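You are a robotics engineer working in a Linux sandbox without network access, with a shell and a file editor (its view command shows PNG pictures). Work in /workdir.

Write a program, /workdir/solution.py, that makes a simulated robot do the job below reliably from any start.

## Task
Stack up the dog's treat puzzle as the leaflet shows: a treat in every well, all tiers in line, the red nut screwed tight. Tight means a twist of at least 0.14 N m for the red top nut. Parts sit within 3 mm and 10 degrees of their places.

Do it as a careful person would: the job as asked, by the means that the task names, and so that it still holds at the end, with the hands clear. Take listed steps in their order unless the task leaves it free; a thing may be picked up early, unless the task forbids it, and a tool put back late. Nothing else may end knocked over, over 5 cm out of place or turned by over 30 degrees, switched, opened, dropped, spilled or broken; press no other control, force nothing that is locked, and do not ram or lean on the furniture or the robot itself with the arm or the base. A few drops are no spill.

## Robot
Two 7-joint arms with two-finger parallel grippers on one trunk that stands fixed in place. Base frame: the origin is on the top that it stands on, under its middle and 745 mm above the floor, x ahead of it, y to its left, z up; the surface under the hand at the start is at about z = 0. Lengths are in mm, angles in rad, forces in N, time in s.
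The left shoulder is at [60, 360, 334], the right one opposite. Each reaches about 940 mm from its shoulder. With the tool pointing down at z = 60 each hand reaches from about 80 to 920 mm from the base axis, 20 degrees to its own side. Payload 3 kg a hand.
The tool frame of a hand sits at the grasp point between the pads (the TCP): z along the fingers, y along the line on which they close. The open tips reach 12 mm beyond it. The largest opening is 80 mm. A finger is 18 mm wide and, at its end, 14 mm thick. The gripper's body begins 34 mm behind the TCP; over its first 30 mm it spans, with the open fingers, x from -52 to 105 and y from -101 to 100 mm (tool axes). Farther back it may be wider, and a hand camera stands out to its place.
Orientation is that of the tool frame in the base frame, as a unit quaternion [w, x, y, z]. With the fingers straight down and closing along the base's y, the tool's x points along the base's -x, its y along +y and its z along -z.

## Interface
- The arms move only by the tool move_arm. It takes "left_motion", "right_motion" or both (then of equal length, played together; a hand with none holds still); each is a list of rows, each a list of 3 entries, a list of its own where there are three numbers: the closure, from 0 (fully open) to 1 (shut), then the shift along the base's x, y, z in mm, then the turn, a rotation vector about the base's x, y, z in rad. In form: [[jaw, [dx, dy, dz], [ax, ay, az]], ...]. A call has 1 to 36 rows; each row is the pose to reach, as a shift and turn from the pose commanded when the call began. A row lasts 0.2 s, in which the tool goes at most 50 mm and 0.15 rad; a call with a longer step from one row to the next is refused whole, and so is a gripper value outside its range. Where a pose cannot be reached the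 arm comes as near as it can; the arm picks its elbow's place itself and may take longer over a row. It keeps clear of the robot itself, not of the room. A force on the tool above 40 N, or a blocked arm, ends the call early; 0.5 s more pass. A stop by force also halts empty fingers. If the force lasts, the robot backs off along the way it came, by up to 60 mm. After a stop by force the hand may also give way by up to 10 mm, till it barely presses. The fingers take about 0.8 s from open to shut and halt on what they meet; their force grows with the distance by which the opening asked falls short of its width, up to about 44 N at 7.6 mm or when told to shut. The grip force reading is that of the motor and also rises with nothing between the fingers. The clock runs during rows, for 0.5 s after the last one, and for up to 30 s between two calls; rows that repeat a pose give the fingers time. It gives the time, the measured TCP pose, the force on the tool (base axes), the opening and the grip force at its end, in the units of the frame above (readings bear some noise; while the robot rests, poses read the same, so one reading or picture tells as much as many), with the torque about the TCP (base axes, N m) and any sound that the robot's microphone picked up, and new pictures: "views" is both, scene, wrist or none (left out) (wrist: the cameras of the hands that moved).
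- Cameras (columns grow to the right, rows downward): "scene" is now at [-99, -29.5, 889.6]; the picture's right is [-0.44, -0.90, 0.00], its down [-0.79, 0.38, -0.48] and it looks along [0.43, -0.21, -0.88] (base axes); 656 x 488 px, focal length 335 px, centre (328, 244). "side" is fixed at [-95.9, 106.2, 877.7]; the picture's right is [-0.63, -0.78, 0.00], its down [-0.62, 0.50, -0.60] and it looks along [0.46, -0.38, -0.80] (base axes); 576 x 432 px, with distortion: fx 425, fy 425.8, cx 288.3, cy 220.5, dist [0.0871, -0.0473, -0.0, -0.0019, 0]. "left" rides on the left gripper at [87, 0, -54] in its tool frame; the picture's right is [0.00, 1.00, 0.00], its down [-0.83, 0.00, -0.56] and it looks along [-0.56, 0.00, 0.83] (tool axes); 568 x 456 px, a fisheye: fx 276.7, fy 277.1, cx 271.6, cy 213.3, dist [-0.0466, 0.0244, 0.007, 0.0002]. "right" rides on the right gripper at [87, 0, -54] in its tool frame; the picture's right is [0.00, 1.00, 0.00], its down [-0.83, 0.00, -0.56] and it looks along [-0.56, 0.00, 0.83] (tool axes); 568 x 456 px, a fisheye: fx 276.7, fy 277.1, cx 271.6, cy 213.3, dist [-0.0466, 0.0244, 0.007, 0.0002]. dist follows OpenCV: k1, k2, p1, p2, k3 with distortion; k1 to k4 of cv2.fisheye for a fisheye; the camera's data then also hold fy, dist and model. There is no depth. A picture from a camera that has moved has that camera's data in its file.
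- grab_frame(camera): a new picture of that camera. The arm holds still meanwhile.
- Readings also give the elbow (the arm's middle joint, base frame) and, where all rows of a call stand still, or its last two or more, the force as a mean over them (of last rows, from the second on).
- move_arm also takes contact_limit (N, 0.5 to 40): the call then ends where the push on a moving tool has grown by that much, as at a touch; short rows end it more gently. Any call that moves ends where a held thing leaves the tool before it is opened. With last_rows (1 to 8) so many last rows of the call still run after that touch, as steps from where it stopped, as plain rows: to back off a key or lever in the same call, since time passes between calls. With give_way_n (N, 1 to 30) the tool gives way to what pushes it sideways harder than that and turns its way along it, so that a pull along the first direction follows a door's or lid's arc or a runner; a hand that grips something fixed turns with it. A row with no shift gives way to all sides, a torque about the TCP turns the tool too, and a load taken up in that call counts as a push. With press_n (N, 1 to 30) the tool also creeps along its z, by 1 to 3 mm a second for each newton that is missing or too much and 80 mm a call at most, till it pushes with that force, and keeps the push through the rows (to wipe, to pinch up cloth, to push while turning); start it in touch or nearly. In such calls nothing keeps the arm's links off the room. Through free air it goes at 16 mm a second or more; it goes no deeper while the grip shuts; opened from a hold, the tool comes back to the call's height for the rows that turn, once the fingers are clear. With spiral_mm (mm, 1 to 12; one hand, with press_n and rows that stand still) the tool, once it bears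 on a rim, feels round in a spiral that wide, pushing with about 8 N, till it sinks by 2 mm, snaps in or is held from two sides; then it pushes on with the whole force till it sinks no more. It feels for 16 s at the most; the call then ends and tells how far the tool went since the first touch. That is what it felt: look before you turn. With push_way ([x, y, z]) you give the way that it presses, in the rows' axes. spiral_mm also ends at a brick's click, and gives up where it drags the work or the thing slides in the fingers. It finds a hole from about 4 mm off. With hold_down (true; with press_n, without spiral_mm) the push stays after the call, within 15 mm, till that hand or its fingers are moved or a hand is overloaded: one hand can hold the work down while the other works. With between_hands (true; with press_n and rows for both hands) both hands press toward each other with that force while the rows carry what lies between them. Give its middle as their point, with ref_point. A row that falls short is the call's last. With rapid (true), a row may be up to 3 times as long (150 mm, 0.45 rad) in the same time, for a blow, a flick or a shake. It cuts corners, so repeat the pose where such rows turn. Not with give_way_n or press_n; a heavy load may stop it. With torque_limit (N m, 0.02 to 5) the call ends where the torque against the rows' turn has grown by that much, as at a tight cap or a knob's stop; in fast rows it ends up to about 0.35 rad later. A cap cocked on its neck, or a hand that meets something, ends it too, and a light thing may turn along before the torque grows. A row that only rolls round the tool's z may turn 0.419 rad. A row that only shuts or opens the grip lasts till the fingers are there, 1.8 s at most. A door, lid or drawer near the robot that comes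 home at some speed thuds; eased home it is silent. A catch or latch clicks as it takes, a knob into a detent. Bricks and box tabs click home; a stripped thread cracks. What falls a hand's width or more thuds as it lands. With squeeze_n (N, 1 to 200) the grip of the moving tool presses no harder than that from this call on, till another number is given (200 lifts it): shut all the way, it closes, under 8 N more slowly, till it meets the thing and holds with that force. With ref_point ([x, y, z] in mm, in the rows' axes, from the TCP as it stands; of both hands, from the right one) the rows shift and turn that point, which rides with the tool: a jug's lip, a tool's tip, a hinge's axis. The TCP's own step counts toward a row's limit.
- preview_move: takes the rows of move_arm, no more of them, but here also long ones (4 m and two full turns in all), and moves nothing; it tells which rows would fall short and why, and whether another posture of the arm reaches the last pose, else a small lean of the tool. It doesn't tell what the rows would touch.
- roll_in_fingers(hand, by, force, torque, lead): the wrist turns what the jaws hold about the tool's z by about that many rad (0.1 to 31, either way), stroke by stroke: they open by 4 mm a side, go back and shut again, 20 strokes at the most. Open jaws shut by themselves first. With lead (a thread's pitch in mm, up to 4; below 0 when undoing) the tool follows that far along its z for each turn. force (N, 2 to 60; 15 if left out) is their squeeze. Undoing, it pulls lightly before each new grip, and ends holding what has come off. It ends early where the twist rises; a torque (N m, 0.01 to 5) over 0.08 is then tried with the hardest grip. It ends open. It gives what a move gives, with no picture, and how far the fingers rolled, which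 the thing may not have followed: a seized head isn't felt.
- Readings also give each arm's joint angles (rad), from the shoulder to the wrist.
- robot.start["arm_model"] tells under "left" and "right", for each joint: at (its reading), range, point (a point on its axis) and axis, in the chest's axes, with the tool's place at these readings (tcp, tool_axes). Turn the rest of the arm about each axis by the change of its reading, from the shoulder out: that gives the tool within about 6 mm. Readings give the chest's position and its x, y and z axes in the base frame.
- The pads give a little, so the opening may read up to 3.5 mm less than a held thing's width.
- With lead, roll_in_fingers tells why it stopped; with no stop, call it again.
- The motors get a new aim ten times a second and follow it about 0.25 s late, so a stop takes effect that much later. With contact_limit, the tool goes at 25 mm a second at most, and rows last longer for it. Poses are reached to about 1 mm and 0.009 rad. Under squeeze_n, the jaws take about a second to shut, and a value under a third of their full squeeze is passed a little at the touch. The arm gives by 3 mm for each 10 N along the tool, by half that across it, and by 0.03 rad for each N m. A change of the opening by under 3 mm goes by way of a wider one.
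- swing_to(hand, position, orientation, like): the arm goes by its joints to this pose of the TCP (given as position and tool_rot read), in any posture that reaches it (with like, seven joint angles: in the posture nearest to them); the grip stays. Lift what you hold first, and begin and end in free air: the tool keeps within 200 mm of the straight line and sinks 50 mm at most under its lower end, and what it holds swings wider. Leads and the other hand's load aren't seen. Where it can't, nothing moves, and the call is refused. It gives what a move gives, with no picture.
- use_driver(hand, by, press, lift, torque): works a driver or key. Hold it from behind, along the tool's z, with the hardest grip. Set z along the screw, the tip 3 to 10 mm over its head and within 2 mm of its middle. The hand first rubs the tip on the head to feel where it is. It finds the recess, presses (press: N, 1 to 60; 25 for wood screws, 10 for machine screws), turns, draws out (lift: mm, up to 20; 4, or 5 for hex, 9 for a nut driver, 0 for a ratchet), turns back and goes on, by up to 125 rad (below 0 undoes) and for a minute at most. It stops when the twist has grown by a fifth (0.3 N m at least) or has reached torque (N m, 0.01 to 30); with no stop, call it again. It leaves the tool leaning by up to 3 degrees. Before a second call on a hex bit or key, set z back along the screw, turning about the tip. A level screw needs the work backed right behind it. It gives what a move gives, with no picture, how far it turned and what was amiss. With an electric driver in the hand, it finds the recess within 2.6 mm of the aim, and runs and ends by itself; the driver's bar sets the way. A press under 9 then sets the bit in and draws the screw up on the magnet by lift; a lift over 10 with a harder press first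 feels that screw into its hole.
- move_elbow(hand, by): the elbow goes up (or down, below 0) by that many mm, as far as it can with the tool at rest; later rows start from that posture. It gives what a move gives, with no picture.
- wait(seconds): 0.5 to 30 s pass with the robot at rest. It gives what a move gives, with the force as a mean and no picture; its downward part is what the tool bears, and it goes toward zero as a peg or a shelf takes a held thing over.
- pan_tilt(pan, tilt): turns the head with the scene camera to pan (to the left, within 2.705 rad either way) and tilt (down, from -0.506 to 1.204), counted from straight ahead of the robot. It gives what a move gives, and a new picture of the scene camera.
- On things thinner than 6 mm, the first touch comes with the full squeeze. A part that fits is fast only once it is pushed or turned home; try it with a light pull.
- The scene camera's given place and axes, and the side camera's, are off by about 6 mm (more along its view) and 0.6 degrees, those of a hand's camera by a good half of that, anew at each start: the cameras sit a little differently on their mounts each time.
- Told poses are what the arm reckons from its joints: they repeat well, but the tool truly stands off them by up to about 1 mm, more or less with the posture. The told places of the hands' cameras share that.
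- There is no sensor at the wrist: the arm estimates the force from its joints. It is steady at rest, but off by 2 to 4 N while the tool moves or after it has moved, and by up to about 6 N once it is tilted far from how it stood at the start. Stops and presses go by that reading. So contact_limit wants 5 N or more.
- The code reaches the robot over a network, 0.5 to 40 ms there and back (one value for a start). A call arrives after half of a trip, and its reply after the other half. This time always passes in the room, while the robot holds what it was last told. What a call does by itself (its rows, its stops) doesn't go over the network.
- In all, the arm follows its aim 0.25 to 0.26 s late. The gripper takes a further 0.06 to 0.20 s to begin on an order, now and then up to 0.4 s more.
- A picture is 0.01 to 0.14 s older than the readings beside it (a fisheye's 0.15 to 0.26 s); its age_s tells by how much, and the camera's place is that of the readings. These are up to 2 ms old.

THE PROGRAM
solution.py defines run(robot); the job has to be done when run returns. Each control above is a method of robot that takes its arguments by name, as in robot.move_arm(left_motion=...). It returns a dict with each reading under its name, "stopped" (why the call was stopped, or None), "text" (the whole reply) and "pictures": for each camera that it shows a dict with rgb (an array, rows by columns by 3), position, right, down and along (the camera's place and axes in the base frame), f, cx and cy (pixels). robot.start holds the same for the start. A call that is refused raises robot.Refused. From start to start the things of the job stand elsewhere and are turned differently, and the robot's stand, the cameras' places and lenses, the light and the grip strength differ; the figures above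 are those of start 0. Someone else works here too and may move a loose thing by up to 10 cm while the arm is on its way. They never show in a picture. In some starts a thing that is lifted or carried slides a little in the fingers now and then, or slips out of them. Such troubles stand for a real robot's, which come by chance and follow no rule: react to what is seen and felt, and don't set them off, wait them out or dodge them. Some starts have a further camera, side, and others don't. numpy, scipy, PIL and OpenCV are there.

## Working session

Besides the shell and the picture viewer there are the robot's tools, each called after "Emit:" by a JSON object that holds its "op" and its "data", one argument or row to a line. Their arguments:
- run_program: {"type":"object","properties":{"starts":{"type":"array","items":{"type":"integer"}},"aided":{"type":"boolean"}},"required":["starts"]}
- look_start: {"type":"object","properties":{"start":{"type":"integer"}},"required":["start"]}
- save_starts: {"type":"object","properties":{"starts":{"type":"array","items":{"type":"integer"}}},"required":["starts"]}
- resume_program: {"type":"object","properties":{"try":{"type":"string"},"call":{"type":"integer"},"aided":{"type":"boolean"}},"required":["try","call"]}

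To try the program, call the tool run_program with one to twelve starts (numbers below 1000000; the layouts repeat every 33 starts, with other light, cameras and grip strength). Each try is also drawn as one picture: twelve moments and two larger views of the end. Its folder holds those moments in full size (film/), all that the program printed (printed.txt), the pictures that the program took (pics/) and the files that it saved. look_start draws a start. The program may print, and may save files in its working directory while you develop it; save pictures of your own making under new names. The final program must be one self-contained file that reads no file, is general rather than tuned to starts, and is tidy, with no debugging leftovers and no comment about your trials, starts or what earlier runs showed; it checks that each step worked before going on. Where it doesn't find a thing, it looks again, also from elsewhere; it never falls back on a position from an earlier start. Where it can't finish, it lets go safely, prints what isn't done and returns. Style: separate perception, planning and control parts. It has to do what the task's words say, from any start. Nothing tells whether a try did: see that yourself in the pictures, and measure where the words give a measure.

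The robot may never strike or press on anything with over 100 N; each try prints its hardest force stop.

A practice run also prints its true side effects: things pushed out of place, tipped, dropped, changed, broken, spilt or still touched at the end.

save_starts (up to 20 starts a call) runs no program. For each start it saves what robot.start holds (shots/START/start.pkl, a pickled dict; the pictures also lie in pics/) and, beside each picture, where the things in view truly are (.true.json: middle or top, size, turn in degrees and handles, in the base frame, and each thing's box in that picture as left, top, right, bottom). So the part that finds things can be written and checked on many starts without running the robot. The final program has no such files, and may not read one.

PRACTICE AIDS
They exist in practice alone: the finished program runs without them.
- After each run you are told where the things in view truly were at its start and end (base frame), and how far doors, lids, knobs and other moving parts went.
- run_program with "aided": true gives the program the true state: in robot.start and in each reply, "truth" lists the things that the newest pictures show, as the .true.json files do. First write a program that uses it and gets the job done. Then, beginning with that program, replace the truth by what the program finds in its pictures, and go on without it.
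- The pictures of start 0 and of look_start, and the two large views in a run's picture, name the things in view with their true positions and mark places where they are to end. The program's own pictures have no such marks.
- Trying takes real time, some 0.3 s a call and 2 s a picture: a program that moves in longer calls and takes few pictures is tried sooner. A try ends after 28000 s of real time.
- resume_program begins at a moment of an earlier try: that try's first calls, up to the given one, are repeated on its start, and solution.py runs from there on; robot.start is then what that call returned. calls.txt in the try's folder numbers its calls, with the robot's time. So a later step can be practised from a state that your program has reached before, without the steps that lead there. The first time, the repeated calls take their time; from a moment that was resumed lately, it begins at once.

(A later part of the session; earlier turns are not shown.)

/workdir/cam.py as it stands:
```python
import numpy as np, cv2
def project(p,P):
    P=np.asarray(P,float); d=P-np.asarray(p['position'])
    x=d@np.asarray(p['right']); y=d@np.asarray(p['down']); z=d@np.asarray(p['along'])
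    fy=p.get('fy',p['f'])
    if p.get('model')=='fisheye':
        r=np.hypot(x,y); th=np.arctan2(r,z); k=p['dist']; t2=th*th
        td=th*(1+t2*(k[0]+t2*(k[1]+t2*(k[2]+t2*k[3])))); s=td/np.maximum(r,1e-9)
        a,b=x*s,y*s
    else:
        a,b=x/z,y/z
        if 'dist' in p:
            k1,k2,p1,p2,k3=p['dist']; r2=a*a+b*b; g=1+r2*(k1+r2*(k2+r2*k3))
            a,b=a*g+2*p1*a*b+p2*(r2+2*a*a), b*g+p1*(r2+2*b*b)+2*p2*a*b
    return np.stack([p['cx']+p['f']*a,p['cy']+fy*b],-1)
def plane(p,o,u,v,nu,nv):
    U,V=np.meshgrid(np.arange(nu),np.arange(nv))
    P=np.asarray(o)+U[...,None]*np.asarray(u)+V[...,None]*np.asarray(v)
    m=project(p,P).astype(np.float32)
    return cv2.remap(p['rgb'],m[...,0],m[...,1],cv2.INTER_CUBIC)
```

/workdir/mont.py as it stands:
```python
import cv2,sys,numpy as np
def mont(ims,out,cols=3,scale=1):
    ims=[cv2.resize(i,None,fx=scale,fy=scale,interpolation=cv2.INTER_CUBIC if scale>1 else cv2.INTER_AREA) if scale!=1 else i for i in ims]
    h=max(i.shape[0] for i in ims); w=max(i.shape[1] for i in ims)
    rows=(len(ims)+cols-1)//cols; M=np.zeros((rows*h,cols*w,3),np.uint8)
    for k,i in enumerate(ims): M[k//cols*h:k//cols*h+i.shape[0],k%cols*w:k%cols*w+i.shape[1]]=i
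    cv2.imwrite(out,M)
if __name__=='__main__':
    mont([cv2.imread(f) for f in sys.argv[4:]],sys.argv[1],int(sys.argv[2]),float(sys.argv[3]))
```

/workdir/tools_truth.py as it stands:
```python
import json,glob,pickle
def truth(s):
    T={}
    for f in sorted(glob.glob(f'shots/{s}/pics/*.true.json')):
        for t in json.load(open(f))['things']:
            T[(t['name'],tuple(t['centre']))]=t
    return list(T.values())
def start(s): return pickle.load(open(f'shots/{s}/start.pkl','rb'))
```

View /workdir/v/a.png

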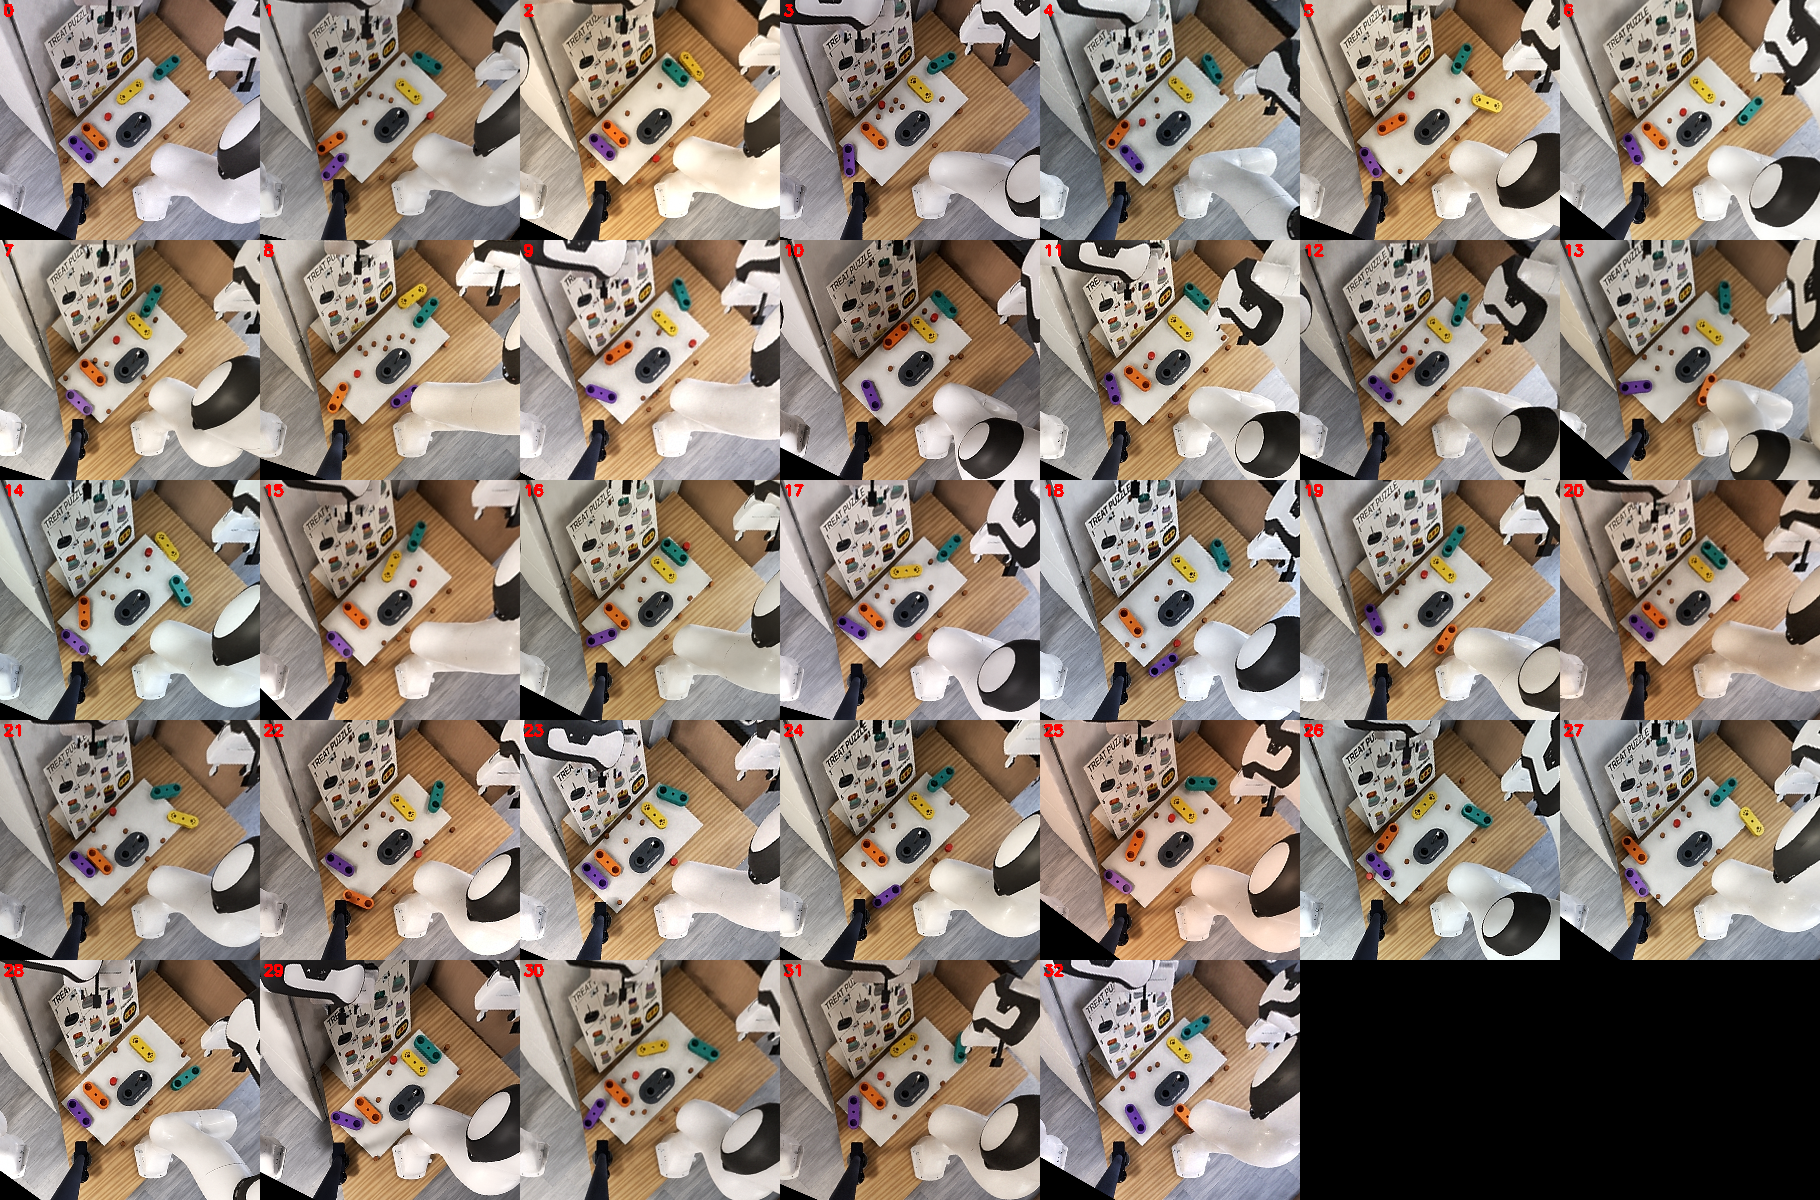

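```bash
mkdir -p /workdir/src && cd /workdir && cat > src/a_head.py <<'E'
"""Stacks the dog's treat puzzle on its base and screws the red nut tight.

Lengths are in mm and angles in rad. A pose is a 4 x 4 matrix, in the robot's base frame unless
it says otherwise. The file has four parts: the things, perception, planning and control.
"""
from dataclasses import dataclass, field

import cv2
import numpy as np
from scipy.ndimage import gaussian_filter1d
from scipy.spatial.transform import Rotation

HANDS = ("left", "right")
UP = np.array([0.0, 0.0, 1.0])


# ======================================================================================
# Geometry and the things of the job
# ======================================================================================

def frame(rotation=None, position=(0, 0, 0)):
    pose = np.eye(4)
    if rotation is not None:
        pose[:3, :3] = rotation
    pose[:3, 3] = position
    return pose


def shift(x=0.0, y=0.0, z=0.0):
    return frame(None, (x, y, z))


def turn(vector):
    return Rotation.from_rotvec(vector).as_matrix()


def turn_between(start, end):
    """The rotation vector, in base axes, that takes one pose's axes to another's."""
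    return Rotation.from_matrix(end[:3, :3] @ start[:3, :3].T).as_rotvec()


def about_z(angle):
    c, s, o = np.cos(angle), np.sin(angle), np.zeros(np.shape(angle))
    return np.stack([c, -s, o, s, c, o, o, o, o + 1], -1).reshape(np.shape(angle) + (3, 3))


def about_y(angle):
    c, s, o = np.cos(angle), np.sin(angle), np.zeros(np.shape(angle))
    return np.stack([c, o, s, o, o + 1, o, -s, o, c], -1).reshape(np.shape(angle) + (3, 3))


def level(x, y, z, yaw=0.0):
    return frame(about_z(yaw), (x, y, z))


def inverse(pose):
    return frame(pose[:3, :3].T, -pose[:3, :3].T @ pose[:3, 3])


def carry(pose, points):
    return np.asarray(points, float) @ pose[:3, :3].T + pose[:3, 3]


def unit(vectors):
    return vectors / np.maximum(np.linalg.norm(vectors, axis=-1, keepdims=True), 1e-9)


def yaw_of(pose):
    return np.arctan2(pose[1, 0], pose[0, 0])


def tilt_of(pose):
    return np.arccos(np.clip(pose[2, 2], -1, 1))


def apart(one, other):
    """The level distance between two poses."""
    return np.linalg.norm(one[:2, 3] - other[:2, 3])


def wrap(angle, period=2 * np.pi):
    return (angle + period / 2) % period - period / 2


@dataclass(frozen=True)
class Prism:
    """A slab with round ends, centred on its frame and long along x; a disc if half is 0."""
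    half: float
    radius: float
    height: float
    openings: tuple = ()  # (x, radius) of the wells and holes in its top

    def outline(self, spacing):
        """Points round the outline at z = 0, and their outward normals."""
        count = max(8, int(np.pi * self.radius / spacing))
        angles = (np.arange(count) + 0.5) * np.pi / count - np.pi / 2
        normals = np.stack([np.cos(angles), np.sin(angles), 0 * angles], 1)
        points = normals * self.radius + [self.half, 0, 0]
        count = int(2 * self.half / spacing)
        if count:
            xs = self.half * (1 - (2 * np.arange(count) + 1) / count)
            points = np.vstack([points, np.stack([xs, 0 * xs + self.radius, 0 * xs], 1)])
            normals = np.vstack([normals, np.tile([0.0, 1.0, 0.0], (count, 1))])
        return np.vstack([points, -points]), np.vstack([normals, -normals])

    def rims(self, spacing=6.0):
        points = self.outline(spacing)[0]
        return np.vstack([points + UP * self.height / 2, points - UP * self.height / 2])

    def outside(self, points):
        """How far points in its frame lie outside the outline, seen along z."""
        along = np.maximum(np.abs(points[..., 0]) - self.half, 0)
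        return np.hypot(along, points[..., 1]) - self.radius

    def skin(self, spacing=6.0):
        """Points on the rims, round the waist and over both faces."""
        xs = np.arange(-self.half - self.radius, self.half + self.radius, spacing * 1.5)
        grid = np.array([(x, y, 0.0) for x in xs for y in xs])
        face = grid[self.outside(grid) < -2]
        lift = UP * self.height / 2
        return np.vstack([self.rims(spacing), self.outline(spacing)[0], face + lift, face - lift])


WELL_X, WELL_RADIUS, WELL_DEPTH, HOLE_RADIUS = 53.0, 18.0, 18.0, 6.5
WELLS = ((-WELL_X, WELL_RADIUS), (WELL_X, WELL_RADIUS))
TREAT = Prism(0, 12, 15)
TIER = Prism(53, 27, 22, WELLS + ((0, HOLE_RADIUS),))
COVER = Prism(53, 27, 14, ((0, HOLE_RADIUS),))
NUT = Prism(0, 18, 22.5)
NUT_PITCH = 1.25

# The base's frame lies in the middle of its underside.
PLATE = Prism(40, 60, 10)
BOSS = Prism(53, 27, 24, WELLS)
POST = Prism(0, 6, 79)
STUD = Prism(0, 4, 14)
BOSS_TOP = PLATE.height + BOSS.height
POST_TOP = BOSS_TOP + POST.height + STUD.height
BASE = ((PLATE, shift(z=PLATE.height / 2)),
        (BOSS, shift(z=BOSS_TOP - BOSS.height / 2)),
        (POST, shift(z=BOSS_TOP + POST.height / 2)),
        (STUD, shift(z=POST_TOP - STUD.height / 2)))

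# The board's frame lies in the middle of its top.
BOARD_LENGTH, BOARD_WIDTH, BOARD_HEIGHT = 620.0, 310.0, 10.0

# The leaflet's frame lies in the middle of its lower edge, with y toward its back.
LEAFLET_WIDTH, LEAFLET_LEAN, LEAFLET_HEIGHT, LEAFLET_DEPTH = 420.0, 136.0, 265.0, 193.0

SHAPES = {"treat": TREAT, "teal": TIER, "orange": TIER, "purple": TIER, "yellow": COVER, "red": NUT}
TITLES = {"treat": "treat", "teal": "teal tier", "orange": "orange tier", "purple": "purple tier",
          "yellow": "yellow cover", "red": "red nut"}


@dataclass(eq=False)
class Part:
    kind: str
    pose: np.ndarray
    seated: bool = False
    views: list = field(default_factory=list)  # the pictures that show it as it lies now

    @property
    def shape(self):
        return SHAPES[self.kind]


@dataclass(frozen=True)
class Step:
    """One picture of the leaflet: a kind of part, and its middle in the base's frame."""
    kind: str
    x: float
    z: float


def leaflet_steps():
    steps, top = [], BOSS_TOP
    for kind in ("teal", "orange", "purple", "yellow"):
        steps += [Step("treat", x, top - WELL_DEPTH + TREAT.height / 2) for x in (-WELL_X, WELL_X)]
        steps.append(Step(kind, 0.0, top + SHAPES[kind].height / 2))
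        top += SHAPES[kind].height
    return steps + [Step("red", 0.0, top + NUT.height / 2)]


@dataclass
class World:
    """What is known of the things on the table."""
    board: np.ndarray
    base: np.ndarray
    leaflet: np.ndarray
    parts: list = field(default_factory=list)

    def off_board(self, points):
        """How far points lie outside the board's outline; below 0 over it."""
        local = np.abs(carry(inverse(self.board), points))
        return np.maximum(local[..., 0] - BOARD_LENGTH / 2, local[..., 1] - BOARD_WIDTH / 2)

    def ground(self, points, margin=0.0):
        return np.where(self.off_board(points) < margin, BOARD_HEIGHT, 0.0)

    def seat(self, step):
        return self.base @ shift(step.x, 0, step.z)

    def loose(self, kind=None):
        return [part for part in self.parts if not part.seated and kind in (None, part.kind)]
E
cat > src/c_plan.py <<'E'


# ======================================================================================
# Planning
# ======================================================================================

FINGER_REACH = 12.0
FULL_OPENING = 80.0
HAND_BOXES = np.array([  # lowest and highest corner, in the tool's frame
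    [(-24, -102, -108), (24, 102, -34)],  # body
    [(-52, -17, -85), (-24, 17, -45)],  # plug
    [(68, -16, -90), (106, 16, -48)],  # camera
    [(24, -12, -110), (70, 12, -78)],  # its stalk
    [(-48, -100, -160), (48, 100, -104)],  # wrist, with its handle and cable
], float)
BOX_CORNERS = np.array([(i, j, k) for i in (0, 1) for j in (0, 1) for k in (0, 1)])


def hand_boxes(opening):
    side = opening / 2
    fingers = [[(-9, side, -6), (9, side + 14.5, FINGER_REACH)],
               [(-11, side, -34), (11, side + 26, -6)]]
    mirrored = [[(low[0], -high[1], low[2]), (high[0], -low[1], high[2])] for low, high in fingers]
    return np.concatenate([fingers, mirrored, HAND_BOXES])


def box_corners(boxes):
    return np.stack([boxes[:, BOX_CORNERS[:, i], i] for i in range(3)], -1)


def tool_axes(yaw, pitch=0.0):
    """Fingers down, the camera looking toward yaw; pitch lowers the camera's side."""
    return about_z(yaw) @ np.diag([-1.0, 1.0, -1.0]) @ about_y(pitch)


def balls(points, radius=0.0):
    points = np.asarray(points, float).reshape(-1, 3)
    return np.column_stack([points, np.broadcast_to(radius, len(points))])


class Arm:
    """The kinematics of one arm."""
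    UPPER, FORE, WRIST = np.array([82.5, 0, 316]), np.array([-82.5, 0, 384]), np.array([-88.0, 0, 207])
    RADII = np.array([68, 68, 62, 62, 62, 60, 55, 55, 55, 55], float)

    def __init__(self, start, hand):
        model = start["arm_model"][hand]
        self.shoulder = np.add(model["point"][0], start["chest position"])
        self.low, self.high = np.array(model["range"], float).T
        self.side = np.sign(self.shoulder[1])
        self.signs = np.ones(7)
        self.signs[::2] = np.sign(model["axis"][0][2])

    def chain(self, posture):
        """The tool's pose, and balls that enclose the links."""
        q = np.asarray(posture) * self.signs
        upper = about_z(q[0]) @ about_y(q[1]) @ about_z(q[2])
        fore = upper @ about_y(q[3])
        last = fore @ about_z(q[4]) @ about_y(q[5])
        elbow = self.shoulder + upper @ self.UPPER
        wrist = elbow + fore @ self.FORE
        centres = [self.shoulder + upper @ (0, 0, 120), self.shoulder + upper @ (0, 0, 220),
                   elbow + upper @ (0, 50, 0), elbow + upper @ (0, -50, 0),
                   elbow + fore @ (-82.5, 0, 110), elbow + fore @ (-82.5, 0, 240),
                   wrist + last @ (0, 50, 0), wrist + last @ (0, -50, 0),
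                   wrist + last @ (-88, 0, -25), wrist + last @ (-88, 0, 45)]
        return frame(last @ about_z(q[6]), wrist + last @ self.WRIST), balls(centres, self.RADII)

    def postures(self, tool):
        """Postures that give this tool pose, for a row of angles of the last joint."""
        q7 = np.linspace(self.low[6], self.high[6], 200) * self.signs[6]
        last = tool[:3, :3] @ about_z(-q7)
        span = tool[:3, 3] - last @ self.WRIST - self.shoulder
        a, b = np.linalg.norm(self.UPPER), np.linalg.norm(self.FORE)
        straight = np.arctan2(self.UPPER[0], self.UPPER[2]) - np.arctan2(self.FORE[0], self.FORE[2])
        found = []
        with np.errstate(invalid="ignore"):
            q4 = straight + np.arccos(((span ** 2).sum(1) - a * a - b * b) / (2 * a * b))
            in_fore = about_y(-q4) @ self.UPPER + self.FORE
            in_last = np.einsum("nji,nj->ni", last, span)
            bend = np.arccos(in_fore[:, 2] / np.hypot(in_last[:, 0], in_last[:, 2]))
            for way in (1, -1):
                q6 = way * bend - np.arctan2(in_last[:, 0], in_last[:, 2])
                bent = np.einsum("nij,nj->ni", about_y(q6), in_last)
                q5 = np.arctan2(in_fore[:, 1], in_fore[:, 0]) - np.arctan2(bent[:, 1], bent[:, 0])
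                upper = last @ about_y(-q6) @ about_z(-q5) @ about_y(-q4)
                for s in (1, -1):
                    q1 = np.arctan2(s * upper[:, 1, 2], s * upper[:, 0, 2])
                    q3 = np.arctan2(s * upper[:, 2, 1], -s * upper[:, 2, 0])
                    found.append(np.stack([q1, s * np.arccos(upper[:, 2, 2]), q3, q4, q5, q6, q7], 1))
            q = (np.concatenate(found) * self.signs - self.low) % (2 * np.pi) + self.low
            return q[self.slack(q) > 0.06]

    def slack(self, postures):
        return np.minimum(postures - self.low, self.high - postures).min(-1)

    def strain(self, postures):
        """Low for a posture with the elbow up, a straight forearm and room in each joint."""
        room = np.minimum(postures - self.low, self.high - postures)
        crowded = (np.maximum(0.45 - room, 0) ** 2).sum(-1) * 9
        return crowded + 0.5 * np.abs(postures[..., 2]) + 0.4 * np.abs(postures[..., 4])

    def nearest(self, tool, posture):
        """The posture for a nearby tool pose that this one leads to, or None."""
        found = self.postures(tool)
        if not len(found):
            return None
        steps = np.linalg.norm(found - posture, axis=1)
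        return found[steps.argmin()] if steps.min() < 1.2 else None

    def foot(self):
        x, y = self.shoulder[:2]
        plate = [(x + dx, y + dy, 0) for dx in range(-140, 41, 30) for dy in (-65, -30, 0, 30, 65)]
        column = [(x + dx, y, z) for z in range(30, 140, 35) for dx in (0, -50)]
        neck = [(x, y, z) for z in (170, 205, 240)]
        return np.vstack([balls(plate, 30), balls(column, 72), balls(neck, 68),
                          balls(self.shoulder, 118)])


def trunk_balls():
    foot = [(28 * np.cos(a), 28 * np.sin(a), z) for a in np.arange(8) * np.pi / 4 for z in (10, 40)]
    bracket = [(x, 0, 102) for x in range(-110, 81, 19)]
    heights = np.arange(60, 880, 25)
    pole = np.stack([np.interp(heights, (120, 430, 890), (0, -70, -100)), 0 * heights, heights], 1)
    return np.vstack([balls(foot, 33), balls(bracket, 32), balls(pole, 26)])


class Obstacles:
    """Everything that one arm has to keep clear of, as balls over the board and the table."""

    def __init__(self, world, robot_balls, without=None):
        self.world = world
        pieces = [robot_balls]
        for shape, offset in BASE[:2]:
            pieces.append(balls(carry(world.base @ offset, shape.skin())))
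        for shape, offset in BASE[2:]:
            zs = np.arange(shape.height / 2 - shape.radius + 1, -shape.height / 2, -3.0)
            pieces.append(balls(carry(world.base @ offset, np.outer(zs, UP)), shape.radius))
        pieces += [balls(carry(part.pose, part.shape.skin()))
                   for part in world.parts if part is not without]
        xs = np.linspace(-LEAFLET_WIDTH / 2, LEAFLET_WIDTH / 2, 29)
        sheet = [(x, LEAFLET_LEAN * t, LEAFLET_HEIGHT * t) for x in xs for t in np.linspace(0, 1, 21)]
        prop = [(x, y, z) for x in xs[::2] for y in np.linspace(20, LEAFLET_DEPTH, 8)
                for z in np.arange(0, min(y / LEAFLET_LEAN, 0.9) * LEAFLET_HEIGHT, 40)]
        pieces.append(balls(carry(world.leaflet, sheet + prop), 5))
        self.balls = np.vstack(pieces)

    def room(self, tool, boxes):
        """The least distance from boxes in the tool's frame to anything that stands on the table."""
        near = self.balls[np.linalg.norm(self.balls[:, :3] - tool[:3, 3], axis=1) < self.balls[:, 3] + 240]
        if not len(near):
            return 50.0
        local = carry(inverse(tool), near[:, :3])[:, None]
        out = np.maximum(boxes[:, 0] - local, local - boxes[:, 1])
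        distance = np.linalg.norm(np.maximum(out, 0), axis=2) + np.minimum(out.max(2), 0)
        return min(50.0, (distance.min(1) - near[:, 3]).min())

    def height(self, tool, boxes):
        """The least height of boxes in the tool's frame over the board or the table."""
        corners = carry(tool, box_corners(boxes).reshape(-1, 3))
        return (corners[:, 2] - self.world.ground(corners, margin=2.0)).min()

    def room_for_links(self, links):
        distance = np.linalg.norm(links[:, None, :3] - self.balls[:, :3], axis=2) - self.balls[:, 3]
        own_shoulder = np.linalg.norm(self.balls[:, :3] - (2.2 * links[0, :3] - 1.2 * links[1, :3]), axis=1)
        distance[:2, own_shoulder < 170] = np.inf
        return min((distance.min(1) - links[:, 3]).min(), (links[:, 2] - links[:, 3]).min() - 30)
E
cat > ovl.py <<'E'
import pickle,numpy as np,cv2
exec(open('src/a_head.py').read()); exec(open('src/c_plan.py').read())
from cam import project
from mont import mont
from tools_truth import start
st=start(0); A={h:Arm(st,h) for h in HANDS}
L=pickle.load(open('runs/004_start0/log.pkl','rb'))+pickle.load(open('runs/005_start0/log.pkl','rb'))[:0]
ims=[]
for i in [0,9,10,11,12,13]:
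    l=L[i]; p=l['pic']; im=cv2.resize(p['rgb'][...,::-1],None,fx=1.5,fy=1.5,interpolation=cv2.INTER_CUBIC)
    for h in HANDS:
        if h==l['cam']: continue
        T,B=A[h].chain(l['state'][h+'_joint angles'])
        for c in box_corners(hand_boxes(80)):
            uv=project(p,carry(T,c))*1.5
            for a in range(8):
                for b in range(a):
                    if np.abs(BOX_CORNERS[a]-BOX_CORNERS[b]).sum()==1: cv2.line(im,tuple(uv[a].astype(int).tolist()),tuple(uv[b].astype(int).tolist()),(0,0,255),1)
        for b in np.vstack([B,A[h].foot()[35:],trunk_balls()[::3]]):
            d=b[:3]-p['position']
            if d@np.array(p['along'])<50: continue
            uv=project(p,b[:3]); e=np.cross(d,[.3,.2,1]); e=e/np.linalg.norm(e)*b[3]
            cv2.circle(im,tuple((uv*1.5).astype(int).tolist()),int(1.5*np.linalg.norm(project(p,b[:3]+e)-uv)),(0,160,0),1)
    ims.append(im)
mont([ims[k] for k in (0,1,3,4)],'v/a.png',2,1)
E
python3 ovl.py
```

```text
(no output)
```

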